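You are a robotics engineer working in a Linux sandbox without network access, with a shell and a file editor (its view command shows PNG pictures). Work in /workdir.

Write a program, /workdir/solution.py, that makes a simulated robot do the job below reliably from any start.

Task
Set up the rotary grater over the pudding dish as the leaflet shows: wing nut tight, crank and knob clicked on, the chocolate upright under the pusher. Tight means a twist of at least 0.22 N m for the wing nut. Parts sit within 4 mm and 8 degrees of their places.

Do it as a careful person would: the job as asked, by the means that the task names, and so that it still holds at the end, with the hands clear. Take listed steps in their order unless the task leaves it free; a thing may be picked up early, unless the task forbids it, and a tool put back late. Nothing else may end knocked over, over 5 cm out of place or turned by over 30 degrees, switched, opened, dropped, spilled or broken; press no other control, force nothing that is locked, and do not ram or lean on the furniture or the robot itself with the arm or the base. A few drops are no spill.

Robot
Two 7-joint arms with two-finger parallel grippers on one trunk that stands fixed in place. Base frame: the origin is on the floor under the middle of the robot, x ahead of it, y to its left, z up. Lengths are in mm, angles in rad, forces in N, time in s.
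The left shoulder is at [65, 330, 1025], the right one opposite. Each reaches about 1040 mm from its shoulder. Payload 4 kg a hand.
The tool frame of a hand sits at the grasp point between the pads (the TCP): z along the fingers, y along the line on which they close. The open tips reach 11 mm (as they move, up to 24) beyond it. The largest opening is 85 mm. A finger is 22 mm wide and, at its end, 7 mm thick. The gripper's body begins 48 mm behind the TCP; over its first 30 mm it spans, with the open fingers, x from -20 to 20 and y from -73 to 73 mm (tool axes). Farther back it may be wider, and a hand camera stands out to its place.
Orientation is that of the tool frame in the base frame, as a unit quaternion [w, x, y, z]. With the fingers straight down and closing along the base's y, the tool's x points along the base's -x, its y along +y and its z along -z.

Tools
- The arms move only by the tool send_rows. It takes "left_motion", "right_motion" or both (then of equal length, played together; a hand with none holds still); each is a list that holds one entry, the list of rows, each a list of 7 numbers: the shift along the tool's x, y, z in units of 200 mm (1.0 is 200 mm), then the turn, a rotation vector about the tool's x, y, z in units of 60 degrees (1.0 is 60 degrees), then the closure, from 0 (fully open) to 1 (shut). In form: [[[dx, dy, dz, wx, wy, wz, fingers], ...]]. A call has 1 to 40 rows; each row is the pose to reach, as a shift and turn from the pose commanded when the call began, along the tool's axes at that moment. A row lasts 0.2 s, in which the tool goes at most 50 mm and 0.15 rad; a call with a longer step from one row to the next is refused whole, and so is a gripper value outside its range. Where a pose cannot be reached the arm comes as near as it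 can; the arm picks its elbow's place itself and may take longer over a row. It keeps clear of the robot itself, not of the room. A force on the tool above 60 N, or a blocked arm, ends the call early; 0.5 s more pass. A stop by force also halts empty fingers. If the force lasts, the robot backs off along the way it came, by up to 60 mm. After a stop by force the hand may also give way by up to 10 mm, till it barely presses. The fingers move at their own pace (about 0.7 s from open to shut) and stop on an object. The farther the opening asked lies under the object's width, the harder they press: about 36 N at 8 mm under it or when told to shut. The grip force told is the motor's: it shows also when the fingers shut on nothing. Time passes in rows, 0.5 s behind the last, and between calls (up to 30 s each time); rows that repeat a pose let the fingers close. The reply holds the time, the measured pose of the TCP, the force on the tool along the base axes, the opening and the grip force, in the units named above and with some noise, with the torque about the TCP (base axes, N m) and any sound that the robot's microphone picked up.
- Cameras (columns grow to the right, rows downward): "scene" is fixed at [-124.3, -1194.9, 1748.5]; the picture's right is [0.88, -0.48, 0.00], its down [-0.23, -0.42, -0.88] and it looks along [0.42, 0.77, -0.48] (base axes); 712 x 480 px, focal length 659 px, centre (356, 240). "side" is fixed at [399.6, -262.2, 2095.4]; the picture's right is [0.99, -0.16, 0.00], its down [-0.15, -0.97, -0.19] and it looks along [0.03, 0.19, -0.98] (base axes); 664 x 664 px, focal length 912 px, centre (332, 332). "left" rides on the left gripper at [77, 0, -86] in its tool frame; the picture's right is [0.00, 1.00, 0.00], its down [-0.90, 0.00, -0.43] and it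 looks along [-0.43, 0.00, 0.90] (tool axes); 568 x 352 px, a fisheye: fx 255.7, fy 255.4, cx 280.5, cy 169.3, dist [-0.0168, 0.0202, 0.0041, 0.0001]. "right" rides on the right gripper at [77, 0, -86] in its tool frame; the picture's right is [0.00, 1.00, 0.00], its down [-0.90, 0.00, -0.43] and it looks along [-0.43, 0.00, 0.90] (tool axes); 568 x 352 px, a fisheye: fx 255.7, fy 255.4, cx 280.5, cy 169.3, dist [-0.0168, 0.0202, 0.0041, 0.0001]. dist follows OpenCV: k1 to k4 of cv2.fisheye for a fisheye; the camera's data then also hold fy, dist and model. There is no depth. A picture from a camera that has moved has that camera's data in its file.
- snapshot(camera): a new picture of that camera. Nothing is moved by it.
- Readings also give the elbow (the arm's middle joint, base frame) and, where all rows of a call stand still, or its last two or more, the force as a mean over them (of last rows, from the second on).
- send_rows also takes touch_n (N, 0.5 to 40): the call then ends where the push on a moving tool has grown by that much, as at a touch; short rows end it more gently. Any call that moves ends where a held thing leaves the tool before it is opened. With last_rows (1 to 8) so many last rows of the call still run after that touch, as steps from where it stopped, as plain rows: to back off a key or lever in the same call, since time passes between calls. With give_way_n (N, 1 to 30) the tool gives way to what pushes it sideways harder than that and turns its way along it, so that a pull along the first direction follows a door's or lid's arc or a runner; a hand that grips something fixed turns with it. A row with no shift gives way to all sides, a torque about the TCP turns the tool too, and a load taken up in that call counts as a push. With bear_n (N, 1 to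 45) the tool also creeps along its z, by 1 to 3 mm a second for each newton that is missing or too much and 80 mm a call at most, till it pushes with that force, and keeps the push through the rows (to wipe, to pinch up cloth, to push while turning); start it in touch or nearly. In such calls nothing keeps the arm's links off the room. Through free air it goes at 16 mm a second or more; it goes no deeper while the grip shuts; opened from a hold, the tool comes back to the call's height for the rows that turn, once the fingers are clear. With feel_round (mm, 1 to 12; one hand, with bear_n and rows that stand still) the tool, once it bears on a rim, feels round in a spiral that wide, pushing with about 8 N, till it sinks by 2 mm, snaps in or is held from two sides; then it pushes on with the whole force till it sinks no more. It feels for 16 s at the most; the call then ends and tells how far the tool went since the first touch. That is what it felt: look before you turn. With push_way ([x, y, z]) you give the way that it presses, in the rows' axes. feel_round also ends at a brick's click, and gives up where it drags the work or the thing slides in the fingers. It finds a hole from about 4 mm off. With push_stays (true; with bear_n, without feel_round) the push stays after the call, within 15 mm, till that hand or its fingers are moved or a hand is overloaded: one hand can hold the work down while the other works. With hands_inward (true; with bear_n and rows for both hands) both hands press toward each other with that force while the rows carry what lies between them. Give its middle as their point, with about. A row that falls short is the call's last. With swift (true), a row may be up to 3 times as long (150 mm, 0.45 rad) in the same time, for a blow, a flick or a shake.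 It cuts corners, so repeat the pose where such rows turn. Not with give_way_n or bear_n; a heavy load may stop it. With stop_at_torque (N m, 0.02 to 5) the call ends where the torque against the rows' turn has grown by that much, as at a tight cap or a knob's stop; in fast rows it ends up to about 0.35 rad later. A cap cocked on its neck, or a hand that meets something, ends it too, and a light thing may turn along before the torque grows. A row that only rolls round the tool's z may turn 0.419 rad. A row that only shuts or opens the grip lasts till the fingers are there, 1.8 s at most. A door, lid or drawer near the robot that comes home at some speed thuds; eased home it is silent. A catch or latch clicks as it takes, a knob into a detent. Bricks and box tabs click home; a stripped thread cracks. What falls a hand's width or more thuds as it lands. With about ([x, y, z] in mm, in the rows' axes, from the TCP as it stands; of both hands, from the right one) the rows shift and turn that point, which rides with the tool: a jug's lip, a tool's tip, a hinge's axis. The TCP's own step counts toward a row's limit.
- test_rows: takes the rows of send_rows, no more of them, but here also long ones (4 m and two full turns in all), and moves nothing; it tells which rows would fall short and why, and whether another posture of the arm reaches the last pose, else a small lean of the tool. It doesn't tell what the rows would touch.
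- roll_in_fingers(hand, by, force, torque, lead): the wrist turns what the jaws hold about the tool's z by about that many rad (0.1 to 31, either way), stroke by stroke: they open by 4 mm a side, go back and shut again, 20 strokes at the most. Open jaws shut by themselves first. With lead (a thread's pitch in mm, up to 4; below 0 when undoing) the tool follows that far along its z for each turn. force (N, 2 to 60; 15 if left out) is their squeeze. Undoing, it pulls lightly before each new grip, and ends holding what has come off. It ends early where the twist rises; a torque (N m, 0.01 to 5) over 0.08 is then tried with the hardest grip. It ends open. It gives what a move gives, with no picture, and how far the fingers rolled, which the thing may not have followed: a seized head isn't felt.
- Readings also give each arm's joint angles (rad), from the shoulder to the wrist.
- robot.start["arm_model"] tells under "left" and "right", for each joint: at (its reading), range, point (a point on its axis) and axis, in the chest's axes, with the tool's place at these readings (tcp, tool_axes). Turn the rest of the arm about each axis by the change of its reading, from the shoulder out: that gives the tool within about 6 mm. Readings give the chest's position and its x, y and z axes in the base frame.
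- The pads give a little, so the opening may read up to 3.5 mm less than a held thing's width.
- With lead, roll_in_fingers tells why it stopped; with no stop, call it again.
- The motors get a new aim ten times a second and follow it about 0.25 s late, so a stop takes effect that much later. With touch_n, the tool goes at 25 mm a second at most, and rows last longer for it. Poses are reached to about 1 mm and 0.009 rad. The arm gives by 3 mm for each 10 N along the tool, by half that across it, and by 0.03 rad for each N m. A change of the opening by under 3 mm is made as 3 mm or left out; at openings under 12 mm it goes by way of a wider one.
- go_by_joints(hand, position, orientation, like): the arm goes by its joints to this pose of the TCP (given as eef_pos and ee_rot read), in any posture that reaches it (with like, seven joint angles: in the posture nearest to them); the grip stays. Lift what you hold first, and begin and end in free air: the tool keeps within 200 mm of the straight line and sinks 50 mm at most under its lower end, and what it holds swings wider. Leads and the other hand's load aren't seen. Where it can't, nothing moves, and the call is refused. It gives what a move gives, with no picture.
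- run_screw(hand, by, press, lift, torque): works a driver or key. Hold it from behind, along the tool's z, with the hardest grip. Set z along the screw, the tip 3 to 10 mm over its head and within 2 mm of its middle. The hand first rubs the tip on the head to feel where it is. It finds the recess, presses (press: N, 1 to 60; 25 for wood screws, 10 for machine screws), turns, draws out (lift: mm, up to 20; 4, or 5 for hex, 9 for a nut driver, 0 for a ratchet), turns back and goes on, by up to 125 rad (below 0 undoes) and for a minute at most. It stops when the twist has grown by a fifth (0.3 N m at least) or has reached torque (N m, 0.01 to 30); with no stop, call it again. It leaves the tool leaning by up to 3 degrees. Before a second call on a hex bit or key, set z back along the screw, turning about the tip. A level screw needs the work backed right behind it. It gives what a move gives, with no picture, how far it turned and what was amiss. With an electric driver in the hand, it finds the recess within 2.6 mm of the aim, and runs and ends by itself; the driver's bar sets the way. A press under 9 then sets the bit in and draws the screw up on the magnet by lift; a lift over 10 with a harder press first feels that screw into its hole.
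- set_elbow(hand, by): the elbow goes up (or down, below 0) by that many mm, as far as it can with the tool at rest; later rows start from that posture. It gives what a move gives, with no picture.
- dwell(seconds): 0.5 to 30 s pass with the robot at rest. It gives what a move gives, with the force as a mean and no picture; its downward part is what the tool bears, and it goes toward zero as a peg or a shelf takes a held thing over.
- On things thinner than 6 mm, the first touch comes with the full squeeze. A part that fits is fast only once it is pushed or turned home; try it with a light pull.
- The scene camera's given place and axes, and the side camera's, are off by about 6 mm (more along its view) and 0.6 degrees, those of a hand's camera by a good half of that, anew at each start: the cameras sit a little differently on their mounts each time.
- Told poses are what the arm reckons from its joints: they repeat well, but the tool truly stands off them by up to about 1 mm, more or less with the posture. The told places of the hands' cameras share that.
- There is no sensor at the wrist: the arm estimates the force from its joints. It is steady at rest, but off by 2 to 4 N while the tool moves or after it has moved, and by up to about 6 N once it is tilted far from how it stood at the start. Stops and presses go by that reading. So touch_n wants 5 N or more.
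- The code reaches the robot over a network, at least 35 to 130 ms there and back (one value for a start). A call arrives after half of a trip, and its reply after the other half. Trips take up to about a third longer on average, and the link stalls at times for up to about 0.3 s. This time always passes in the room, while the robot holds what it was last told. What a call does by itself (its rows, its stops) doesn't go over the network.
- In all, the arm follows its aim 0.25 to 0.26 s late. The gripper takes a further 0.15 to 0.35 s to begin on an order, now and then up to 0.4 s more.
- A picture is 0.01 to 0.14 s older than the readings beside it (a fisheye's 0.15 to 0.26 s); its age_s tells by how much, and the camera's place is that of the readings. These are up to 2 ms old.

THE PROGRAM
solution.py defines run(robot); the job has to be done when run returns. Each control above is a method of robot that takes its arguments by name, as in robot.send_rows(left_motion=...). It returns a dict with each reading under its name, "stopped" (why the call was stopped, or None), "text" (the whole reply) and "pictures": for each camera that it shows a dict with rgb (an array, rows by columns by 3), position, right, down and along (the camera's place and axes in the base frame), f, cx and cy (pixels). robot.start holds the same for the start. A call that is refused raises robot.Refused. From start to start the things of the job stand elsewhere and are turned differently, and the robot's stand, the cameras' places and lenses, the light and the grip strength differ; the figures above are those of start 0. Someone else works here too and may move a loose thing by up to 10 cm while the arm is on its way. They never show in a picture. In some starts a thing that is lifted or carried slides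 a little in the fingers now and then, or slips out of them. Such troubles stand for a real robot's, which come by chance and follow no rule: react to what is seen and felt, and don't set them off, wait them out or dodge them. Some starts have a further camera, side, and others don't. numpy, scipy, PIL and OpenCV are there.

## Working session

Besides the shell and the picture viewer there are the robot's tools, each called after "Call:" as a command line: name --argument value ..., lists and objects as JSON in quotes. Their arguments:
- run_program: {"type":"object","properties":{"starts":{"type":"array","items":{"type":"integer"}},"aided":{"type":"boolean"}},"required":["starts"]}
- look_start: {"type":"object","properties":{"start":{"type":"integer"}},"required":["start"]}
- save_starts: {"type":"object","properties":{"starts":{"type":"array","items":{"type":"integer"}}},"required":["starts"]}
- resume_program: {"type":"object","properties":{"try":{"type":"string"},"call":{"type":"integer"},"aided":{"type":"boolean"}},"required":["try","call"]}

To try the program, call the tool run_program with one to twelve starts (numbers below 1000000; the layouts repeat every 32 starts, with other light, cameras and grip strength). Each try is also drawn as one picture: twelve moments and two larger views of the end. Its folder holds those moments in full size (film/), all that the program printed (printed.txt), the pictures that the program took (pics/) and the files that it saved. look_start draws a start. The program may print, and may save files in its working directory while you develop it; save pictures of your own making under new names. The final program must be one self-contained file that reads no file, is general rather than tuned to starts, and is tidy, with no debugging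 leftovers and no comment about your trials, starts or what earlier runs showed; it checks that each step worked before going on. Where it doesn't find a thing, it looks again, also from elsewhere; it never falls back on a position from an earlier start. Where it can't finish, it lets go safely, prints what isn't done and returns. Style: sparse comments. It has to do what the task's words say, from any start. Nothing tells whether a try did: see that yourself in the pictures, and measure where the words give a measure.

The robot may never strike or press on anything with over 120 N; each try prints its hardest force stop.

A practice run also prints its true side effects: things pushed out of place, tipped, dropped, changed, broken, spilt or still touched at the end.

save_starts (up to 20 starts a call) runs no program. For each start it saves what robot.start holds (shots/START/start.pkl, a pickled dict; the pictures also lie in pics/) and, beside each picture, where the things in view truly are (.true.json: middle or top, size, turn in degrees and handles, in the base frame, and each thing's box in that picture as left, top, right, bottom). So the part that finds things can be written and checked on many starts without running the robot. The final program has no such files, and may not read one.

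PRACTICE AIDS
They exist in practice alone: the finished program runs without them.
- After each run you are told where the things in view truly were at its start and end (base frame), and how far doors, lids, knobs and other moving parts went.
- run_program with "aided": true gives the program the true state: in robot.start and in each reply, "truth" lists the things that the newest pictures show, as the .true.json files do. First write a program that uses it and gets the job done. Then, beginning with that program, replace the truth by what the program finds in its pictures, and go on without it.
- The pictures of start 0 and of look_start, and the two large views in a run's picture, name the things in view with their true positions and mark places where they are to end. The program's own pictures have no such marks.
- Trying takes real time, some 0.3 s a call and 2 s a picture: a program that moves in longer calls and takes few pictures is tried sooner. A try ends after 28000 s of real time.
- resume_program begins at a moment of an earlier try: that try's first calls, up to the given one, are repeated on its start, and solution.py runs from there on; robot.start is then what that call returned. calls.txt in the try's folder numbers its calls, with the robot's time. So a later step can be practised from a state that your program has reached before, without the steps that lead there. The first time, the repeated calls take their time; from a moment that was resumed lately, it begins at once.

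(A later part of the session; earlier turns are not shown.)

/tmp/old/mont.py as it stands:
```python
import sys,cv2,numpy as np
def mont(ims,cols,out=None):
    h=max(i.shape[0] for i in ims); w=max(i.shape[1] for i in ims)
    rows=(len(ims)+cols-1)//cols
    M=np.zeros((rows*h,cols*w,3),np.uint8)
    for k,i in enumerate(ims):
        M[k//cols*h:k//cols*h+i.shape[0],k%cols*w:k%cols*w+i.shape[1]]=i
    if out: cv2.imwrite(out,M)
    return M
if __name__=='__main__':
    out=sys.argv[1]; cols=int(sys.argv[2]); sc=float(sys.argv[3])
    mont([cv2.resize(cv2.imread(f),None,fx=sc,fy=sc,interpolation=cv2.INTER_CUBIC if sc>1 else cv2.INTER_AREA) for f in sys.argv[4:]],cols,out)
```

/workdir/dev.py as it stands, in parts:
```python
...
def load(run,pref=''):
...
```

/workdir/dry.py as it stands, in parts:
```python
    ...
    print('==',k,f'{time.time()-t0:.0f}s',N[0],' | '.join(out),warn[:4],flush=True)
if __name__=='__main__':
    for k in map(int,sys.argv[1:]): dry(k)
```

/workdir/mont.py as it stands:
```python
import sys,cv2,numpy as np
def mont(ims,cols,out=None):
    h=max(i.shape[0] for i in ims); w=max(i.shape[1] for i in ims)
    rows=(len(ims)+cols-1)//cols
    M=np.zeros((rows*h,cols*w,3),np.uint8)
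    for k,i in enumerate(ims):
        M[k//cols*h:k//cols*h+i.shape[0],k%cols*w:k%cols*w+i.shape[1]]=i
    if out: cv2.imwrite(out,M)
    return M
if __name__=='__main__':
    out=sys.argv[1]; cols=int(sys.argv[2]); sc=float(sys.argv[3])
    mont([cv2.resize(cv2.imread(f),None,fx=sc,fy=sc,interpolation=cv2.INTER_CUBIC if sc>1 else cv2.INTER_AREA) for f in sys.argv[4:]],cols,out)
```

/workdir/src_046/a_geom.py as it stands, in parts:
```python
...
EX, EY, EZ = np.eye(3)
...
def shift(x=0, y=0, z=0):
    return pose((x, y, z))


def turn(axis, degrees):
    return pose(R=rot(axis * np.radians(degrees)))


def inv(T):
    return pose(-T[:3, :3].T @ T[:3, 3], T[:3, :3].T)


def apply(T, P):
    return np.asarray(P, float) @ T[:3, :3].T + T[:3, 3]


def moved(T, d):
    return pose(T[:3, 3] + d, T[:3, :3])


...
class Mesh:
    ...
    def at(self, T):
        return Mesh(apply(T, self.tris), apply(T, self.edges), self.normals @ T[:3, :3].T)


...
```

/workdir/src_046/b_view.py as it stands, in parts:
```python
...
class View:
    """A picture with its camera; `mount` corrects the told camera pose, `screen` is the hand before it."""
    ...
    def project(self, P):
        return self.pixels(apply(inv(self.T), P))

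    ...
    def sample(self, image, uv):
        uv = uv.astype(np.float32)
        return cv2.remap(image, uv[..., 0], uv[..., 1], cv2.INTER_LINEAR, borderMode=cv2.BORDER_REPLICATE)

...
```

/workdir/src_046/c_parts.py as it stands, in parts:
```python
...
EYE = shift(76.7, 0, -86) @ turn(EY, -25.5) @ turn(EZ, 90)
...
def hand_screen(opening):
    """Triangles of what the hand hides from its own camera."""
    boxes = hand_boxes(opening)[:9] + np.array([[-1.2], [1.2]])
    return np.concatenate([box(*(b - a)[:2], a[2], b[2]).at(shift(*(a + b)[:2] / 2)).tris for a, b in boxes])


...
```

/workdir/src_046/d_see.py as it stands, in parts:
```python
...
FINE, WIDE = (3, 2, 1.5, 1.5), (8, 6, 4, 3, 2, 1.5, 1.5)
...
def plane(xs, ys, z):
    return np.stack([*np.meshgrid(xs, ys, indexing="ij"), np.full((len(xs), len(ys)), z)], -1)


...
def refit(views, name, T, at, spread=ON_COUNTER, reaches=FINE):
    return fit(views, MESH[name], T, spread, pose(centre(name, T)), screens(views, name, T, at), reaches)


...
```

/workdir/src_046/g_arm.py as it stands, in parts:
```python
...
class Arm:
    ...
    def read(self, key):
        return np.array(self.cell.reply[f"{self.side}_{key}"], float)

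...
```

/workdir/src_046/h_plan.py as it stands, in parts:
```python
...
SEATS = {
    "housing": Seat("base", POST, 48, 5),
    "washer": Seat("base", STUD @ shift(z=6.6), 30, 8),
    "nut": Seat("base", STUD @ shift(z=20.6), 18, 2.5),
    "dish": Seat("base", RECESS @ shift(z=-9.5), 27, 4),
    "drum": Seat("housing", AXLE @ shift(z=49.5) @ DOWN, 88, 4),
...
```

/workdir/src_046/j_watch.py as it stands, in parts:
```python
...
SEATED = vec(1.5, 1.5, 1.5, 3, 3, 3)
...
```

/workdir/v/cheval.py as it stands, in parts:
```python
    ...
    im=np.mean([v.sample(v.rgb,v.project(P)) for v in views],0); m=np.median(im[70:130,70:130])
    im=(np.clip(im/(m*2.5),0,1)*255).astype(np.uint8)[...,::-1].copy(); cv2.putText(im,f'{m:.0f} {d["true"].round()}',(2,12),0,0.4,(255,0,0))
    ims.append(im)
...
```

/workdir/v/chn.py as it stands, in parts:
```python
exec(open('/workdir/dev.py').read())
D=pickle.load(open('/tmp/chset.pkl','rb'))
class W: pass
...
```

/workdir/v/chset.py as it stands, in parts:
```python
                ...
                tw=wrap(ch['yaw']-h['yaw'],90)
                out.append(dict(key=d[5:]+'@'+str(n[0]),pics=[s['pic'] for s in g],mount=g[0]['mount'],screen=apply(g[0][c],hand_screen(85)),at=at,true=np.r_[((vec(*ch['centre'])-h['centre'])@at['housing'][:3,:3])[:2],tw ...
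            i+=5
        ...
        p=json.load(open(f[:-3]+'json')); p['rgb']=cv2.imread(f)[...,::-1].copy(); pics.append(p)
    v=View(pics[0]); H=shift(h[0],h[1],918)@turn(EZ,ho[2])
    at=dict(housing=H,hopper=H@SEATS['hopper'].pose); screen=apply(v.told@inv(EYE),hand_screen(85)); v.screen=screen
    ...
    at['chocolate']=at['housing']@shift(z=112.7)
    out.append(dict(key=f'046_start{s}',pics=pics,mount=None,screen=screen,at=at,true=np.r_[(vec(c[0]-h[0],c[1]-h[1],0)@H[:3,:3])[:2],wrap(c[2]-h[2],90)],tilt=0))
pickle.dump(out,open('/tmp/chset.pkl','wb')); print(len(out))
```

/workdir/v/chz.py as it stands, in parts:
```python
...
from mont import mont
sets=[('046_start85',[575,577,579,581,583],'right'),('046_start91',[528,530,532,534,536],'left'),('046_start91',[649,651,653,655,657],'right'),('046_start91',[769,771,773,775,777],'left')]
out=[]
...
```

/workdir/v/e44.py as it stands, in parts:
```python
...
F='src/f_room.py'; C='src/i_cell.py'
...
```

```bash
cd /workdir && cat > v/chv.py <<'EOF'
exec(open('/workdir/dev.py').read())
D=pickle.load(open('/tmp/chset.pkl','rb'))
P, twists = plane(np.arange(-20, 20.1, 0.5), np.arange(-20, 20.1, 0.5), 0), np.arange(-16, 17)
near, far = np.sort(np.abs(P[..., :2]), -1).transpose(2, 0, 1)
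middle=far<6
import os
if not os.path.exists('/tmp/chv.pkl'):
    R=[]
    for d in D:
        views=[View(p,d['mount'],d['screen']) for p in d['pics']]; at=d['at']
        hopper = refit(views[:1], "hopper", at["hopper"], at, SEATED, WIDE[1:]).pose
        top = moved(at["housing"], (hopper - at["hopper"])[:3, 3] * (1, 1, 0)) @ SEATS["pusher"].pose
        if d['key']=='046_start85': top=top@shift(-3.2)
        R.append(np.array([[v.sample(v.channels, v.project(apply(top @ turn(EZ, t), P))) for v in views] for t in twists]))
    pickle.dump(R,open('/tmp/chv.pkl','wb'))
R=pickle.load(open('/tmp/chv.pkl','rb'))
def est(C,kb,kd,sig,frac,half=11.2,inner=1.0,hw=1):
    square = ((half - far) * np.exp(-0.5 * ((half - far) / sig) ** 2) * (near < 10)).astype(np.float32)
    square=np.where(square>0,square*inner,square).astype(np.float32)
    scores=[]
    for c in C:
        light,red,yellow=c.transpose(2,0,1); level=np.median(light[middle])+1e-3
        hue=(red-0.6*yellow)/np.maximum(light,level)
        L=np.log(np.maximum(light,0.1)/level)
        like=hw*np.clip(hue-np.median(hue[middle]),-0.5,0.15)-kb*np.clip(L-0.15,0,0.6)-kd*np.clip(-L-0.2,0,0.6)
        scores.append(cv2.filter2D(like.astype(np.float32),-1,square)[middle])
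    best=np.max(scores,1)
    x,y,_=apply(turn(EZ,twists[best.argmax()]),P[middle][scores[best.argmax()].argmax()])
    return x,np.clip(y,-3,3),np.average(twists,weights=np.maximum(best-best.max()+(1-frac)*abs(best.max()),1e-9))
T=np.array([d['true'] for d in D]); i85=[d['key'] for d in D].index('046_start85')
if __name__=='__main__':
  for kb,kd,sig,frac,inner in product((0,0.4,1),(0,0.4),(1.0,1.5),(0.85,0.93),(1,2)):
    E=np.array([est(C.mean(1),kb,kd,sig,frac,inner=inner) for C in R]); e=E-T; big=abs(T[:,2])>=4
    print(kb,kd,sig,frac,inner,'mean',e.mean(0),'sd',e.std(0),'max',abs(e).max(0),'85',E[i85],'gain',(E[big,2]@T[big,2]/(T[big,2]@T[big,2])).round(2))
EOF
./py v/chv.py
```

```text
0 0 1.0 0.85 1 mean [-0.33 -0.38 -0.1 ] sd [0.86 0.96 1.85] max [2.01 2.53 8.96] 85 [-1.52 -0.97 -1.04] gain 0.66
0 0 1.0 0.85 2 mean [-0.24 -0.41  0.06] sd [0.78 0.99 1.81] max [2.   2.97 9.  ] 85 [-1.55 -1.45 -1.  ] gain 0.67
0 0 1.0 0.93 1 mean [-0.33 -0.38 -0.  ] sd [0.86 0.96 1.8 ] max [2.01 2.53 8.91] 85 [-1.52 -0.97 -1.09] gain 0.67
0 0 1.0 0.93 2 mean [-0.24 -0.41  0.14] sd [0.78 0.99 1.79] max [2.   2.97 8.91] 85 [-1.55 -1.45 -1.09] gain 0.66
0 0 1.5 0.85 1 mean [-0.34 -0.45 -0.13] sd [0.81 0.98 1.94] max [2.  3.  9.4] 85 [-1.52 -0.97 -0.6 ] gain 0.62
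0 0 1.5 0.85 2 mean [-0.35 -0.43 -0.08] sd [0.79 0.98 1.98] max [2.05 2.96 9.69] 85 [-1.5  -1.   -0.31] gain 0.64
0 0 1.5 0.93 1 mean [-0.34 -0.45 -0.09] sd [0.81 0.98 1.97] max [2.   3.   9.47] 85 [-1.52 -0.97 -0.53] gain 0.66
0 0 1.5 0.93 2 mean [-0.35 -0.43 -0.07] sd [0.79 0.98 2.01] max [2.05 2.96 9.78] 85 [-1.5  -1.   -0.22] gain 0.64
0 0.4 1.0 0.85 1 mean [-0.57 -0.81 -1.06] sd [1.02 1.   2.37] max [ 3.52  3.   10.74] 85 [-1.5  -1.5   0.74] gain 0.65
0 0.4 1.0 0.85 2 mean [-0.8  -0.86 -1.12] sd [1.66 1.   2.67] max [ 9.02  3.   10.02] 85 [-1.5  -1.5   0.02] gain 0.68
0 0.4 1.0 0.93 1 mean [-0.57 -0.81 -1.09] sd [1.02 1.   2.54] max [ 3.52  3.   10.5 ] 85 [-1.5 -1.5  0.5] gain 0.7
0 0.4 1.0 0.93 2 mean [-0.8  -0.86 -1.11] sd [1.66 1.   2.81] max [ 9.02  3.   10.67] 85 [-1.5 -1.5  0. ] gain 0.69
0 0.4 1.5 0.85 1 mean [-0.67 -0.84 -0.95] sd [1.11 0.96 2.61] max [ 4.13  3.   10.88] 85 [-1.48 -1.03  0.88] gain 0.54
0 0.4 1.5 0.85 2 mean [-0.7  -0.92 -1.53] sd [1.06 0.98 3.57] max [ 4.14  3.   15.41] 85 [-1.5  -1.    1.45] gain 0.59
0 0.4 1.5 0.93 1 mean [-0.67 -0.84 -1.08] sd [1.11 0.96 2.78] max [ 4.13  3.   11.34] 85 [-1.48 -1.03  1.34] gain 0.64
0 0.4 1.5 0.93 2 mean [-0.7  -0.92 -1.55] sd [1.06 0.98 3.64] max [ 4.14  3.   15.91] 85 [-1.5 -1.   1. ] gain 0.62
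0.4 0 1.0 0.85 1 mean [-0.76 -0.25  0.06] sd [1.35 0.98 2.2 ] max [5.48 2.5  8.88] 85 [-1.52 -0.97 -1.12] gain 0.54
0.4 0 1.0 0.85 2 mean [-0.39 -0.27  0.04] sd [0.84 0.98 2.01] max [2.5  2.5  8.93] 85 [-1.52 -0.97 -1.07] gain 0.59
0.4 0 1.0 0.93 1 mean [-0.76 -0.25  0.09] sd [1.35 0.98 2.19] max [5.48 2.5  8.96] 85 [-1.52 -0.97 -1.04] gain 0.54
0.4 0 1.0 0.93 2 mean [-0.39 -0.27 -0.01] sd [0.84 0.98 2.08] max [2.5  2.5  9.03] 85 [-1.52 -0.97 -0.97] gain 0.59
0.4 0 1.5 0.85 1 mean [-0.96 -0.3  -0.11] sd [1.24 0.96 2.23] max [5.48 2.46 8.96] 85 [-1.52 -0.97 -1.04] gain 0.49
0.4 0 1.5 0.85 2 mean [-0.57 -0.26  0.02] sd [0.85 0.99 2.01] max [3.   2.46 9.27] 85 [-1.5  -1.   -0.73] gain 0.56
0.4 0 1.5 0.93 1 mean [-0.96 -0.3   0.01] sd [1.24 0.96 2.21] max [5.48 2.46 9.15] 85 [-1.52 -0.97 -0.85] gain 0.52
0.4 0 1.5 0.93 2 mean [-0.57 -0.26  0.04] sd [0.85 0.99 2.01] max [3.   2.46 9.29] 85 [-1.5  -1.   -0.71] gain 0.57
0.4 0.4 1.0 0.85 1 mean [-1.02 -0.55 -0.58] sd [1.3  1.08 2.32] max [7.   2.96 9.44] 85 [-1.5  -1.   -0.56] gain 0.53
0.4 0.4 1.0 0.85 2 mean [-0.8  -0.59 -0.48] sd [1.18 1.05 2.41] max [5.49 2.96 9.74] 85 [-1.5  -1.   -0.26] gain 0.49
0.4 0.4 1.0 0.93 1 mean [-1.02 -0.55 -0.48] sd [1.3  1.08 2.36] max [7.   2.96 9.54] 85 [-1.5  -1.   -0.46] gain 0.5
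0.4 0.4 1.0 0.93 2 mean [-0.8  -0.59 -0.43] sd [1.18 1.05 2.39] max [5.49 2.96 9.71] 85 [-1.5  -1.   -0.29] gain 0.49
0.4 0.4 1.5 0.85 1 mean [-1.26 -0.61 -0.93] sd [1.46 0.97 2.62] max [7.   2.89 9.66] 85 [-1.48 -1.03 -0.34] gain 0.44
0.4 0.4 1.5 0.85 2 mean [-1.05 -0.63 -0.62] sd [1.34 0.96 2.57] max [ 7.    2.89 10.19] 85 [-1.5  -1.    0.19] gain 0.5
0.4 0.4 1.5 0.93 1 mean [-1.26 -0.61 -0.75] sd [1.46 0.97 2.6 ] max [7.   2.89 9.92] 85 [-1.48 -1.03 -0.08] gain 0.49
0.4 0.4 1.5 0.93 2 mean [-1.05 -0.63 -0.56] sd [1.34 0.96 2.55] max [ 7.    2.89 10.18] 85 [-1.5  -1.    0.18] gain 0.49
1 0 1.0 0.85 1 mean [-2.17 -0.23 -0.06] sd [1.94 0.99 2.62] max [5.48 2.76 8.8 ] 85 [-1.52 -0.97 -1.2 ] gain 0.42
1 0 1.0 0.85 2 mean [-1.28 -0.25  0.07] sd [1.62 0.96 2.31] max [5.49 2.42 8.73] 85 [-1.02 -0.98 -1.27] gain 0.48
1 0 1.0 0.93 1 mean [-2.17 -0.23 -0.04] sd [1.94 0.99 2.56] max [5.48 2.76 8.87] 85 [-1.52 -0.97 -1.13] gain 0.44
1 0 1.0 0.93 2 mean [-1.28 -0.25  0.07] sd [1.62 0.96 2.24] max [5.49 2.42 8.6 ] 85 [-1.02 -0.98 -1.4 ] gain 0.51
1 0 1.5 0.85 1 mean [-2.02 -0.2  -0.31] sd [1.91 0.99 2.76] max [5.49 2.34 8.75] 85 [-1.52 -0.97 -1.25] gain 0.37
1 0 1.5 0.85 2 mean [-1.39 -0.24 -0.02] sd [1.55 0.96 2.52] max [5.48 2.36 8.91] 85 [-1.02 -0.98 -1.09] gain 0.43
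1 0 1.5 0.93 1 mean [-2.02 -0.2  -0.33] sd [1.91 0.99 2.85] max [5.49 2.34 8.91] 85 [-1.52 -0.97 -1.09] gain 0.4
1 0 1.5 0.93 2 mean [-1.39 -0.24 -0.  ] sd [1.55 0.96 2.61] max [5.48 2.36 8.94] 85 [-1.02 -0.98 -1.06] gain 0.43
1 0.4 1.0 0.85 1 mean [-1.99 -0.24 -0.27] sd [2.03 1.24 2.8 ] max [5.49 3.53 9.13] 85 [-1.52 -0.97 -0.87] gain 0.4
1 0.4 1.0 0.85 2 mean [-1.28 -0.57 -0.09] sd [1.77 1.28 2.52] max [5.49 4.43 9.13] 85 [-1.5  -1.   -0.87] gain 0.44
1 0.4 1.0 0.93 1 mean [-1.99 -0.24 -0.24] sd [2.03 1.24 2.72] max [5.49 3.53 9.21] 85 [-1.52 -0.97 -0.79] gain 0.39
1 0.4 1.0 0.93 2 mean [-1.28 -0.57 -0.08] sd [1.77 1.28 2.48] max [5.49 4.43 9.24] 85 [-1.5  -1.   -0.76] gain 0.43
1 0.4 1.5 0.85 1 mean [-2.48 -0.48 -0.9 ] sd [1.83 1.05 3.13] max [6.94 2.79 9.14] 85 [-1.5  -1.   -0.86] gain 0.32
1 0.4 1.5 0.85 2 mean [-1.97 -0.5  -0.66] sd [1.76 1.05 2.96] max [6.94 2.82 9.35] 85 [-1.5  -1.   -0.65] gain 0.41
1 0.4 1.5 0.93 1 mean [-2.48 -0.48 -0.85] sd [1.83 1.05 3.32] max [6.94 2.79 9.34] 85 [-1.5  -1.   -0.66] gain 0.35
1 0.4 1.5 0.93 2 mean [-1.97 -0.5  -0.58] sd [1.76 1.05 3.04] max [6.94 2.82 9.4 ] 85 [-1.5 -1.  -0.6] gain 0.43
```

```bash
cd /workdir && cat > v/ch85.py <<'EOF'
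__name__='x'
exec(open('v/chv.py').read())
ims=[]
for k in (i85,13,23,12):
    c=R[k][16].mean(0); light,red,yellow=c.transpose(2,0,1); level=np.median(light[middle])
    hue=(red-0.6*yellow)/np.maximum(light,level); h=hue-np.median(hue[middle])
    for a in (light/level/2.5,0.6+h/0.7,red/level/1.5,0.5+yellow/level/1.5):
        ims.append(cv2.cvtColor(cv2.resize((np.clip(a,0,1)*255).astype(np.uint8),None,fx=4,fy=4,interpolation=cv2.INTER_CUBIC),cv2.COLOR_GRAY2BGR))
mont(ims,4,'/tmp/m.png')
EOF
./py v/ch85.py; sed -n 520,564p runs/046_start85/calls.txt
```

```text
520 1098.5 s snapshot
521 1099.7 s dwell
522 1099.8 s snapshot
523 1100.9 s dwell
524 1101.1 s snapshot
525 1102.2 s dwell
526 1102.3 s snapshot
527 1103.5 s dwell
528 1103.6 s snapshot
529 1106.2 s send_rows
530 1107.4 s go_by_joints
531 1109.2 s go_by_joints
532 1110.2 s send_rows
533 1111.4 s dwell
534 1111.5 s snapshot
535 1113.3 s send_rows
536 1116.0 s send_rows
537 1117.6 s send_rows
538 1119.3 s send_rows
539 1120.2 s go_by_joints
540 1122.9 s go_by_joints
541 1125.2 s go_by_joints
542 1127.2 s go_by_joints
543 1129.0 s go_by_joints
544 1130.2 s go_by_joints
545 1131.4 s dwell
546 1131.5 s snapshot
547 1132.8 s send_rows
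548 1137.7 s send_rows
549 1139.7 s send_rows
550 1141.2 s send_rows
551 1143.6 s send_rows
552 1145.8 s send_rows
553 1146.9 s dwell
554 1147.1 s snapshot
555 1149.2 s send_rows
556 1151.7 s go_by_joints
557 1153.5 s go_by_joints
558 1155.7 s go_by_joints
559 1158.0 s go_by_joints
560 1159.2 s dwell
561 1159.3 s snapshot
562 1161.1 s go_by_joints
563 1166.7 s go_by_joints
564 1172.2 s go_by_joints
```

View /tmp/m.png

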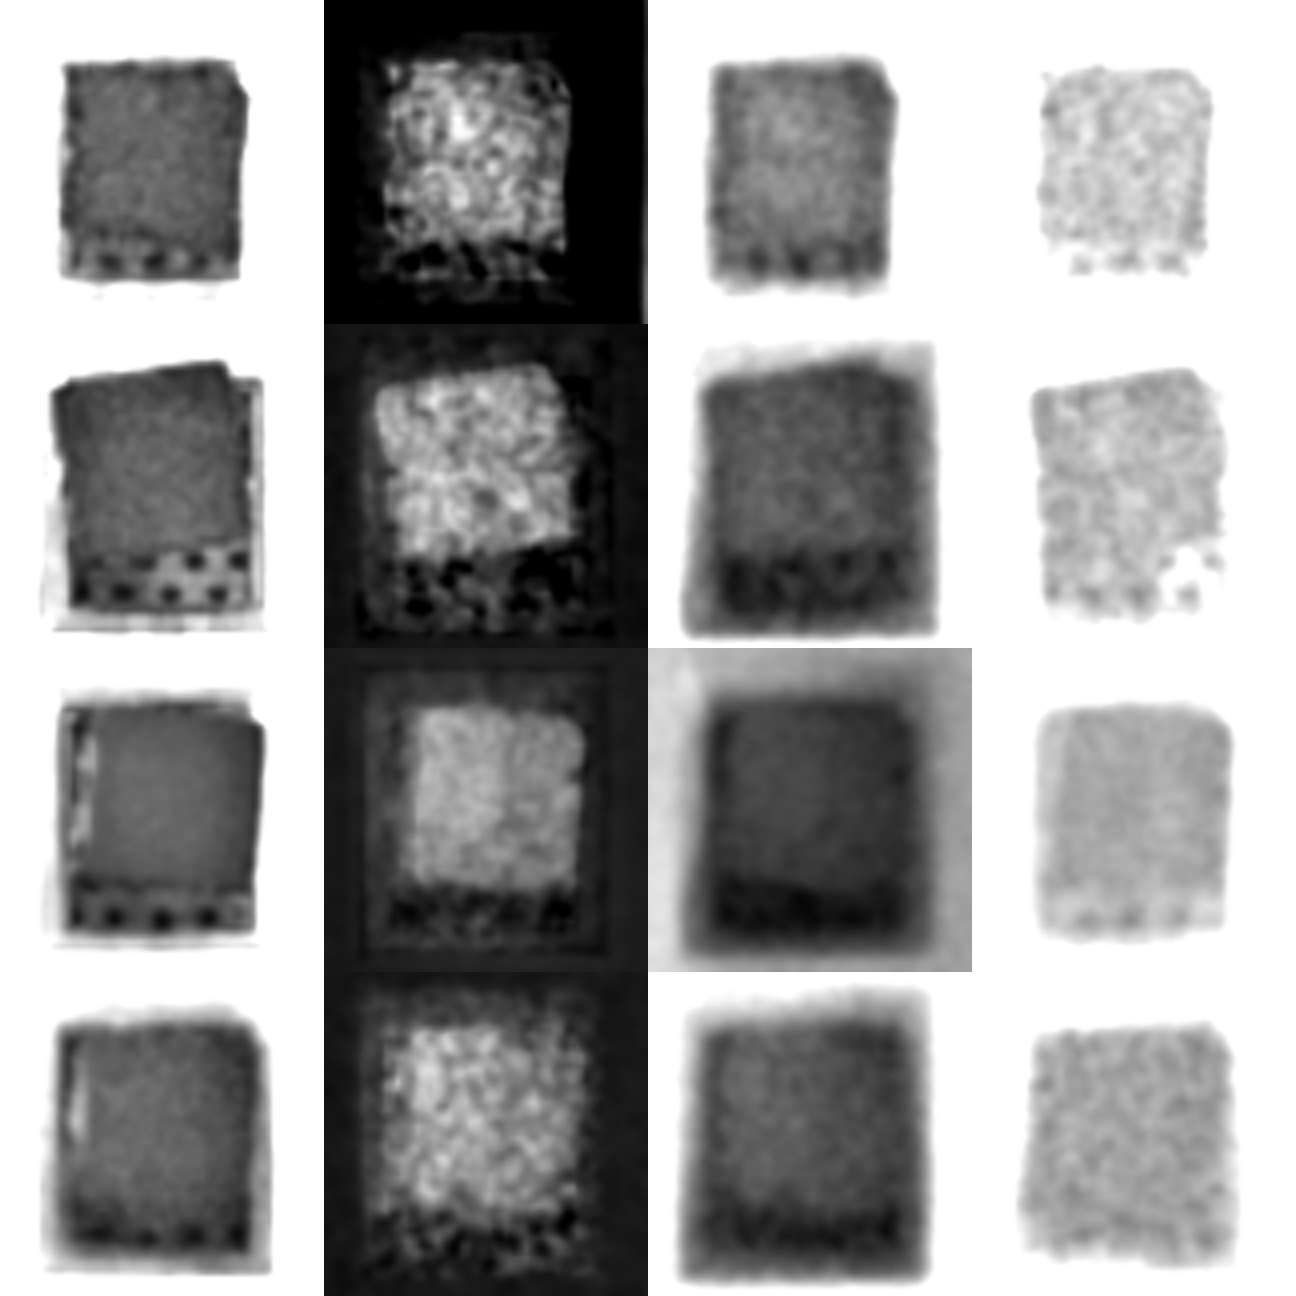

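```bash
cd /workdir && ./py - <<'EOF'
s=open('/workdir/v/chset.py').read()
s=s.replace("out.append(dict(key=d[5:]+'@'+str(n[0]),","out.append(dict(pre=S[i-1]['pic'],prescreen=apply(S[i-1][S[i-1]['cam']],hand_screen(S[i-1]['op'][c=='right'])),key=d[5:]+'@'+str(n[0]),")
s=s.replace("    v=View(pics[0]); H=","    f=F[k-1]; pre=json.load(open(f[:-3]+'json')); pre['rgb']=cv2.imread(f)[...,::-1].copy()\n    v=View(pics[0]); H=")
s=s.replace("out.append(dict(key=f'046_start{s}',","out.append(dict(pre=pre,prescreen=apply(View(pre).told@inv(EYE),hand_screen(34)),key=f'046_start{s}',")
open('/workdir/v/chset.py','w').write(s)
EOF
timeout 550 ./py v/chset.py
cat > v/chob.py <<'EOF'
exec(open('/workdir/dev.py').read())
D=pickle.load(open('/tmp/chset.pkl','rb')); ims=[]
for d in D:
    v=View(d['pre'],d['mount'],d['prescreen']); top=d['at']['housing']@SEATS['pusher'].pose
    P=apply(top,plane(np.arange(-25,25,0.25),np.arange(-25,25,0.25),0))
    im=v.sample(v.rgb,v.project(P)); e=apply(inv(top),v.T[:3,3])
    im=(np.clip(im/60,0,1)**0.7*255).astype(np.uint8)[...,::-1].copy(); cv2.putText(im,f'{e.round()}',(2,12),0,0.4,(255,0,0));cv2.putText(im,f'{d["true"].round()}',(2,196),0,0.4,(255,0,0))
    ims.append(im)
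mont(ims,8,'/tmp/m.png')
EOF
./py v/chob.py
```

```text
34
```

View /tmp/m.png

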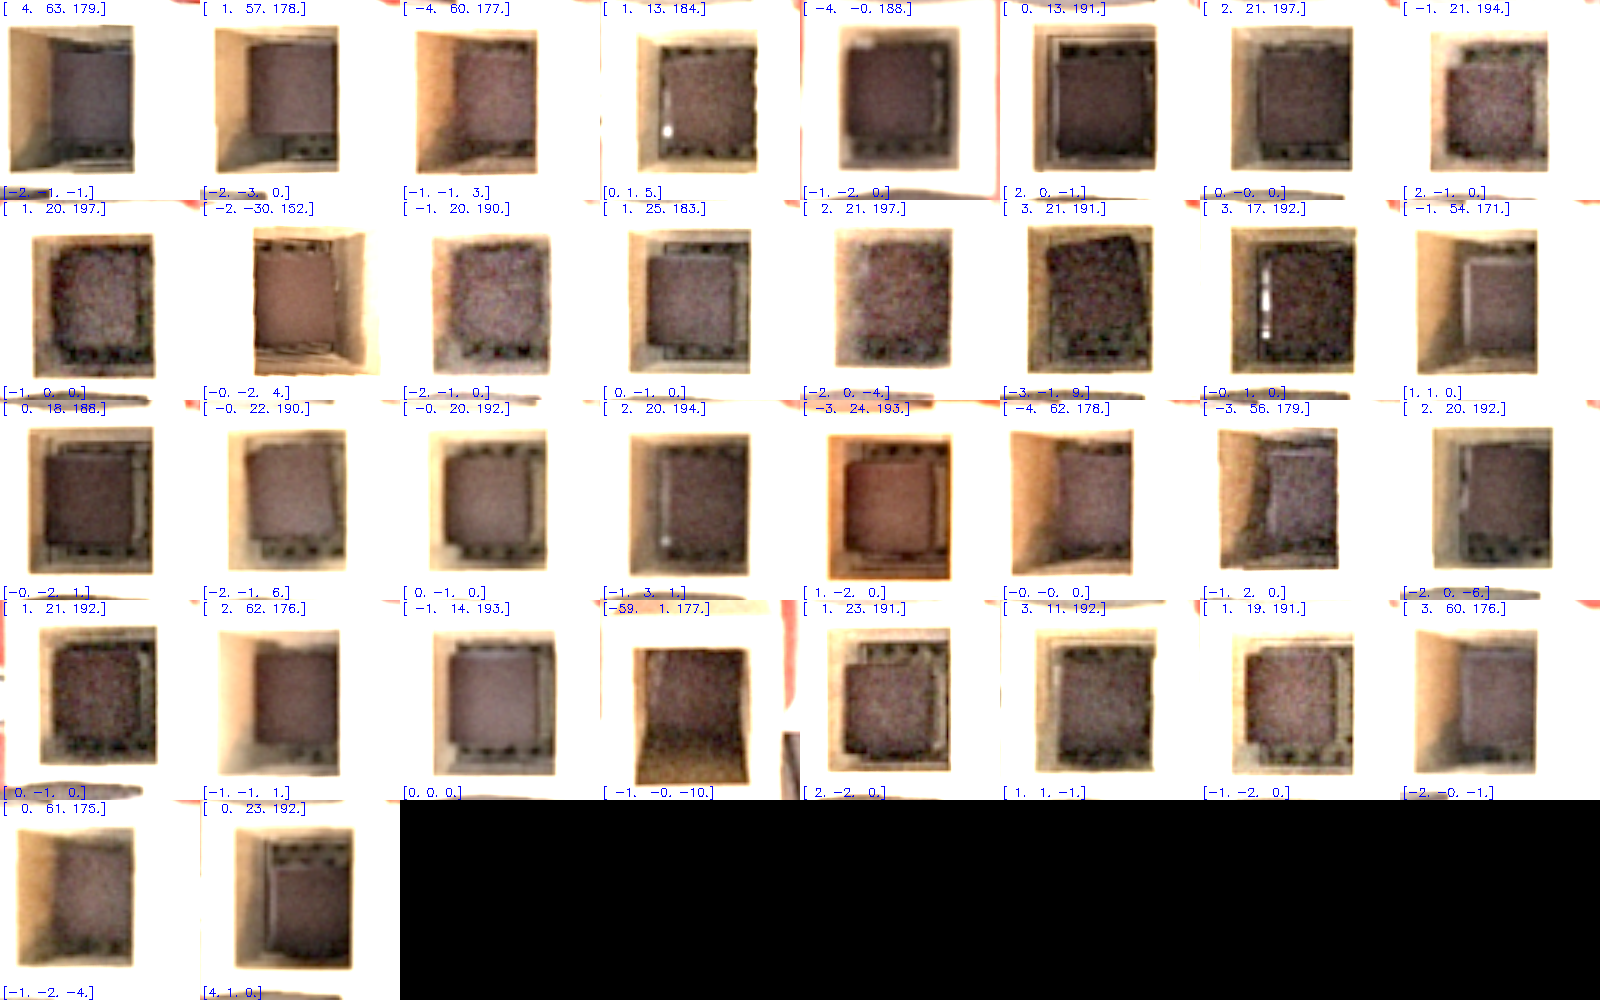

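```bash
cd /workdir && cat > v/chv2.py <<'EOF'
__name__='x'
exec(open('v/chv.py').read())
def est(C,lo,hi,sig,ky,blur,half=11.2,frac=0.85,show=False):
    square = ((half - far) * np.exp(-0.5 * ((half - far) / sig) ** 2) * (near < 10)).astype(np.float32)
    scores=[]
    for c in C:
        if blur: c=cv2.GaussianBlur(c,(0,0),blur)
        light,red,yellow=c.transpose(2,0,1); level=np.median(light[middle])+1e-3
        hue=(red-ky*yellow)/np.maximum(light,level)
        like=np.clip(hue-np.median(hue[middle]),lo,hi)
        scores.append(cv2.filter2D(like.astype(np.float32),-1,square)[middle])
    best=np.max(scores,1)
    if show: print((best/best.max()).round(2)[::2])
    x,y,_=apply(turn(EZ,twists[best.argmax()]),P[middle][scores[best.argmax()].argmax()])
    return x,np.clip(y,-3,3),np.average(twists,weights=np.maximum(best-frac*best.max(),1e-9))
M=[C.mean(1) for C in R]; others=np.arange(len(T))!=i85
for lo,hi,sig,ky,half in product((-0.15,-0.25,-0.5),(0.0,0.15),(1,1.5),(0.6,0.3,0),(11.2,10.7)):
    E=np.array([est(C,lo,hi,sig,ky,0,half) for C in M]); e=(E-T)[others]; big=(abs(T[:,2])>=4)&others
    print(lo,hi,sig,ky,half,'mean',e.mean(0),'sd',e.std(0),'max',abs(e).max(0),'85',E[i85],'gain',(E[big,2]@T[big,2]/(T[big,2]@T[big,2])).round(2))
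est(M[i85],-0.5,0.15,1.5,0.6,0,show=True);est(M[i85],-0.2,0,1.5,0.6,0,show=True)
EOF
./py v/chv2.py | tr -s ' '
```

```text
-0.15 0.0 1 0.6 11.2 mean [ 0.03 -0.38 -0.53] sd [0.83 1.12 1.58] max [1.57 2.97 4.04] 85 [-2.25 2.81 6.44] gain 0.8
-0.15 0.0 1 0.6 10.7 mean [-0.42 -0.54 -0.44] sd [0.84 0.95 1.38] max [2.05 2.96 3.94] 85 [-1.5 -1.5 4.01] gain 0.9
-0.15 0.0 1 0.3 11.2 mean [-0.38 -0.59 -0.51] sd [0.85 1.13 2.31] max [2. 3. 7.76] 85 [-2.09 2.43 4.08] gain 0.75
-0.15 0.0 1 0.3 10.7 mean [-0.77 -0.71 -1.02] sd [0.84 1.06 2.31] max [2.24 3. 8.08] 85 [-2. -3. 1.43] gain 0.82
-0.15 0.0 1 0 11.2 mean [-1.74 -1.4 -0.74] sd [2.05 1.53 2.69] max [8.03 4.93 7.99] 85 [-1.96 -1.07 1.64] gain 0.27
-0.15 0.0 1 0 10.7 mean [-1.39 -1. -0.65] sd [1.85 1.55 2.59] max [8.53 4.03 8.81] 85 [-2.1 -3. 0.9] gain 0.39
-0.15 0.0 1.5 0.6 11.2 mean [-0.3 -0.5 -0.34] sd [0.82 0.97 1.42] max [2.05 2.96 2.93] 85 [-2.34 1.58 6.04] gain 0.72
-0.15 0.0 1.5 0.6 10.7 mean [-0.57 -0.54 -0.14] sd [0.84 0.95 1.63] max [2.05 2.96 3.01] 85 [-1.5 1. 2.38] gain 0.79
-0.15 0.0 1.5 0.3 11.2 mean [-0.55 -0.67 -0.78] sd [0.84 1.05 2.07] max [2.18 3. 6.31] 85 [-2.09 2.43 4.46] gain 0.75
-0.15 0.0 1.5 0.3 10.7 mean [-0.89 -0.83 -0.91] sd [0.82 0.93 2.27] max [2.42 3. 6.48] 85 [-2.05 1.43 1.5 ] gain 0.75
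-0.15 0.0 1.5 0 11.2 mean [-1.91 -1.37 -1.96] sd [2.03 1.42 3. ] max [ 8.02 4.03 10.06] 85 [-2.13 2.39 2.84] gain 0.26
-0.15 0.0 1.5 0 10.7 mean [-1.49 -1.13 -1.5 ] sd [1.77 1.54 3.05] max [ 7.98 4.03 10.47] 85 [-2.6 1.87 0.6 ] gain 0.37
-0.15 0.15 1 0.6 11.2 mean [ 0.12 -0.29 -0.48] sd [0.81 1.19 1.78] max [1.64 2.97 4.17] 85 [-2.25 2.81 6.38] gain 0.79
-0.15 0.15 1 0.6 10.7 mean [-0.32 -0.45 -0.39] sd [0.82 0.99 1.35] max [2.05 2.96 3.12] 85 [-2.09 2.43 4.43] gain 0.93
-0.15 0.15 1 0.3 11.2 mean [-0.23 -0.37 -0.55] sd [0.79 1.21 2.43] max [1.75 3. 7.32] 85 [-2.1 2.93 5.16] gain 0.74
-0.15 0.15 1 0.3 10.7 mean [-0.53 -0.6 -0.82] sd [0.86 1.09 2.02] max [2.06 3. 7.25] 85 [-2.09 2.43 1.48] gain 0.86
-0.15 0.15 1 0 11.2 mean [-1.21 -1.29 -0.75] sd [1.94 1.59 2.78] max [8.02 4.93 7.46] 85 [-1.96 -1.07 1.84] gain 0.34
-0.15 0.15 1 0 10.7 mean [-1.32 -1.05 -0.64] sd [1.86 1.52 2.9 ] max [8.52 4.03 9.74] 85 [-2.1 -3. 0.83] gain 0.39
-0.15 0.15 1.5 0.6 11.2 mean [-0.1 -0.36 -0.32] sd [0.83 1.09 1.44] max [1.55 2.97 2.92] 85 [-2.44 2.07 6.03] gain 0.72
-0.15 0.15 1.5 0.6 10.7 mean [-0.46 -0.49 -0.15] sd [0.84 0.94 1.53] max [2.04 2.76 3.13] 85 [-1.85 1.68 2.9 ] gain 0.81
-0.15 0.15 1.5 0.3 11.2 mean [-0.4 -0.56 -0.67] sd [0.85 1.15 2.04] max [1.93 3. 5.51] 85 [-2.09 2.43 4.56] gain 0.75
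-0.15 0.15 1.5 0.3 10.7 mean [-0.63 -0.7 -0.78] sd [0.85 1.03 2.1 ] max [2.18 3. 5.62] 85 [-2.07 1.93 1.27] gain 0.8
-0.15 0.15 1.5 0 11.2 mean [-1.5 -1.21 -1.47] sd [2. 1.49 3.27] max [7.98 4.03 9.49] 85 [-2.13 2.39 3.63] gain 0.17
-0.15 0.15 1.5 0 10.7 mean [-1.61 -0.98 -1.15] sd [1.78 1.45 3.29] max [ 7.98 4.03 11.15] 85 [-2.6 1.87 0.87] gain 0.27
-0.25 0.0 1 0.6 11.2 mean [-0.38 -0.54 -0.47] sd [0.78 0.98 1.03] max [2.05 2.96 2.55] 85 [-1.5 -1.5 -0.08] gain 0.92
-0.25 0.0 1 0.6 10.7 mean [-0.49 -0.55 -0.49] sd [0.85 0.9 1.26] max [2.04 2.46 3.95] 85 [-1.5 -1. -0.07] gain 0.93
-0.25 0.0 1 0.3 11.2 mean [-0.58 -0.62 -0.61] sd [0.95 1.16 1.63] max [3. 3.61 6.88] 85 [-1.5 -1. 0.11] gain 0.89
-0.25 0.0 1 0.3 10.7 mean [-0.74 -0.58 -1.13] sd [1.01 1.13 1.59] max [3. 3. 3.49] 85 [-2. -1. -0.07] gain 0.94
-0.25 0.0 1 0 11.2 mean [-1.08 -1.27 -0.58] sd [1.65 1.52 2.57] max [5.5 4.03 8.65] 85 [-1.48 -1.03 -0.14] gain 0.35
-0.25 0.0 1 0 10.7 mean [-1.17 -1.12 -0.85] sd [1.87 1.63 2.62] max [7.98 4.03 8.94] 85 [-2.03 0.93 0.23] gain 0.38
-0.25 0.0 1.5 0.6 11.2 mean [-0.46 -0.58 -0.45] sd [0.82 0.95 1.15] max [2.05 2.96 2.67] 85 [-1.5 -1. 1.13] gain 0.87
-0.25 0.0 1.5 0.6 10.7 mean [-0.6 -0.53 -0.37] sd [0.87 0.88 1.34] max [2.04 2.46 3.91] 85 [-1. -1. 0.7] gain 0.87
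-0.25 0.0 1.5 0.3 11.2 mean [-0.72 -0.69 -1.03] sd [0.94 1.11 1.47] max [3.01 3.11 5.26] 85 [-1.5 -1. 1.3] gain 0.87
-0.25 0.0 1.5 0.3 10.7 mean [-0.82 -0.63 -1.11] sd [1.05 1.03 1.54] max [3. 3. 4.55] 85 [-1.5 -0.5 0.54] gain 0.88
-0.25 0.0 1.5 0 11.2 mean [-2.15 -1.25 -1.56] sd [2.18 1.56 2.59] max [7.98 4.03 8.96] 85 [-1.98 -1.03 2.16] gain 0.39
-0.25 0.0 1.5 0 10.7 mean [-1.44 -1.16 -1.32] sd [1.84 1.62 2.83] max [7.98 4.03 9. ] 85 [-2.05 0.89 1.65] gain 0.41
-0.25 0.15 1 0.6 11.2 mean [-0.34 -0.48 -0.39] sd [0.78 0.98 0.93] max [2.05 2.96 1.91] 85 [-1.5 -1.5 0.07] gain 0.92
-0.25 0.15 1 0.6 10.7 mean [-0.46 -0.51 -0.52] sd [0.85 0.92 1.16] max [2.01 2.5 4. ] 85 [-1.5 -1. 0.05] gain 0.94
-0.25 0.15 1 0.3 11.2 mean [-0.51 -0.45 -0.46] sd [0.94 1.11 1.56] max [3. 3. 5.83] 85 [-1.5 -1. 0.21] gain 0.89
-0.25 0.15 1 0.3 10.7 mean [-0.61 -0.5 -0.89] sd [0.93 1.12 1.5 ] max [2.5 3. 3.47] 85 [-2. -1. 0.] gain 0.97
-0.25 0.15 1 0 11.2 mean [-0.86 -1.22 -0.64] sd [1.57 1.73 2.76] max [5.5 4.93 8.87] 85 [-1.52 -0.97 -0.01] gain 0.31
-0.25 0.15 1 0 10.7 mean [-0.9 -0.9 -0.72] sd [1.71 1.61 2.62] max [7.98 4.03 9.78] 85 [-2.03 0.93 0. ] gain 0.35
-0.25 0.15 1.5 0.6 11.2 mean [-0.4 -0.53 -0.44] sd [0.82 0.93 1.05] max [2.05 2.96 2.11] 85 [-1.5 -1. 1.58] gain 0.86
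-0.25 0.15 1.5 0.6 10.7 mean [-0.55 -0.52 -0.37] sd [0.86 0.92 1.21] max [2.04 2.46 2.7 ] 85 [-1. -1. 1.15] gain 0.88
-0.25 0.15 1.5 0.3 11.2 mean [-0.63 -0.54 -0.85] sd [0.94 1.11 1.46] max [3.01 3. 4.33] 85 [-1.5 -1. 1.4] gain 0.88
-0.25 0.15 1.5 0.3 10.7 mean [-0.72 -0.64 -0.91] sd [0.97 1.05 1.51] max [3.02 3. 3.64] 85 [-1.5 -0.5 0.17] gain 0.91
-0.25 0.15 1.5 0 11.2 mean [-2.06 -1.26 -1.31] sd [2.09 1.53 2.95] max [7.98 4.03 9.27] 85 [-1.96 -1.07 2.04] gain 0.28
-0.25 0.15 1.5 0 10.7 mean [-1.35 -0.79 -1.16] sd [1.87 1.56 3.02] max [7.98 4.03 9.78] 85 [-2.03 0.93 0.81] gain 0.3
-0.5 0.0 1 0.6 11.2 mean [-0.36 -0.4 -0.42] sd [0.85 0.97 1.04] max [2.01 2.53 3.06] 85 [-1.52 -0.97 -1.06] gain 0.91
-0.5 0.0 1 0.6 10.7 mean [-0.49 -0.34 -0.48] sd [0.94 0.96 1.25] max [2.5 2.5 4.03] 85 [-1.52 -0.97 -2.16] gain 0.93
-0.5 0.0 1 0.3 11.2 mean [-0.42 -0.61 -0.6 ] sd [0.96 1.19 1.52] max [3. 3.61 6.34] 85 [-1.52 -0.97 -0.87] gain 0.87
-0.5 0.0 1 0.3 10.7 mean [-0.49 -0.48 -1.16] sd [1.01 1.15 1.77] max [3.02 3. 4.88] 85 [-1.51 -0.47 -2.61] gain 0.92
-0.5 0.0 1 0 11.2 mean [-1.15 -1.58 -0.66] sd [1.86 1.61 2.42] max [6.12 4.93 8.65] 85 [-5.5 -3. 0.27] gain 0.34
-0.5 0.0 1 0 10.7 mean [-0.99 -0.92 -0.96] sd [1.87 1.75 2.57] max [6.83 4.03 8.95] 85 [-5.5 -3. 0.25] gain 0.35
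-0.5 0.0 1.5 0.6 11.2 mean [-0.43 -0.47 -0.44] sd [0.86 0.98 1.08] max [2.05 2.96 2.77] 85 [-1.52 -0.97 -0.73] gain 0.87
-0.5 0.0 1.5 0.6 10.7 mean [-0.53 -0.42 -0.4 ] sd [0.91 0.95 1.27] max [2.5 2.5 3.11] 85 [-1.52 -0.97 -1.74] gain 0.86
-0.5 0.0 1.5 0.3 11.2 mean [-0.77 -0.7 -0.94] sd [1.38 1.21 1.43] max [6.23 3.61 5.11] 85 [-1.52 -0.97 -0.53] gain 0.85
-0.5 0.0 1.5 0.3 10.7 mean [-0.58 -0.6 -1.16] sd [1. 1.15 1.51] max [3.02 3.26 4.23] 85 [-1.51 -0.47 -2.29] gain 0.86
-0.5 0.0 1.5 0 11.2 mean [-1.54 -1.25 -1.58] sd [2.01 1.59 2.65] max [6.64 4.03 8.94] 85 [-5.5 -3. 0.3] gain 0.29
-0.5 0.0 1.5 0 10.7 mean [-1.4 -1.09 -1.42] sd [1.91 1.75 2.75] max [6.92 4.03 9.01] 85 [-5.5 -3. 0.4] gain 0.36
-0.5 0.15 1 0.6 11.2 mean [-0.33 -0.36 -0.37] sd [0.87 0.97 0.99] max [2.01 2.53 2.62] 85 [-1.52 -0.97 -1.04] gain 0.91
-0.5 0.15 1 0.6 10.7 mean [-0.42 -0.34 -0.45] sd [0.91 0.96 1.17] max [2.5 2.5 3.92] 85 [-1.52 -0.97 -2.11] gain 0.93
-0.5 0.15 1 0.3 11.2 mean [-0.37 -0.44 -0.48] sd [0.96 1.15 1.5 ] max [3. 2.97 5.2 ] 85 [-1.52 -0.97 -0.84] gain 0.87
-0.5 0.15 1 0.3 10.7 mean [-0.41 -0.48 -0.94] sd [0.99 1.22 1.7 ] max [3. 3.26 4.25] 85 [-2.01 -0.47 -2.53] gain 0.95
-0.5 0.15 1 0 11.2 mean [-0.86 -1.38 -0.71] sd [1.73 1.73 2.76] max [6.1 4.93 8.87] 85 [-1.6 -3. 0.45] gain 0.28
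-0.5 0.15 1 0 10.7 mean [-0.73 -0.77 -0.94] sd [1.71 1.69 2.59] max [6.83 4.03 9.79] 85 [-2. -3. 0.33] gain 0.35
-0.5 0.15 1.5 0.6 11.2 mean [-0.33 -0.44 -0.42] sd [0.82 0.99 1.02] max [2. 3. 2.34] 85 [-1.52 -0.97 -0.6 ] gain 0.86
-0.5 0.15 1.5 0.6 10.7 mean [-0.46 -0.4 -0.38] sd [0.92 0.94 1.21] max [2.5 2.5 3.15] 85 [-1.52 -0.97 -1.67] gain 0.86
-0.5 0.15 1.5 0.3 11.2 mean [-0.68 -0.53 -0.75] sd [1.38 1.15 1.43] max [6.18 3. 4.22] 85 [-1.52 -0.97 -0.45] gain 0.86
-0.5 0.15 1.5 0.3 10.7 mean [-0.51 -0.57 -0.99] sd [0.97 1.17 1.49] max [3.02 3.26 4.2 ] 85 [-1.51 -0.47 -2.43] gain 0.87
-0.5 0.15 1.5 0 11.2 mean [-1.93 -1.08 -1.34] sd [2.18 1.57 2.96] max [6.64 4.03 9.24] 85 [-5.5 -3. 0.52] gain 0.2
-0.5 0.15 1.5 0 10.7 mean [-1.36 -0.82 -1.27] sd [1.91 1.69 2.99] max [6.7 4.03 9.78] 85 [-5.4 -3. 0.77] gain 0.28
[0.81 0.83 0.86 0.89 0.93 0.96 0.98 1. 1. 0.99 0.97 0.94 0.91 0.87 0.84 0.81 0.78]
[0.85 0.86 0.86 0.87 0.9 0.91 0.95 0.98 1. 0.98 0.95 0.96 0.96 0.96 0.96 0.94 0.91]
```

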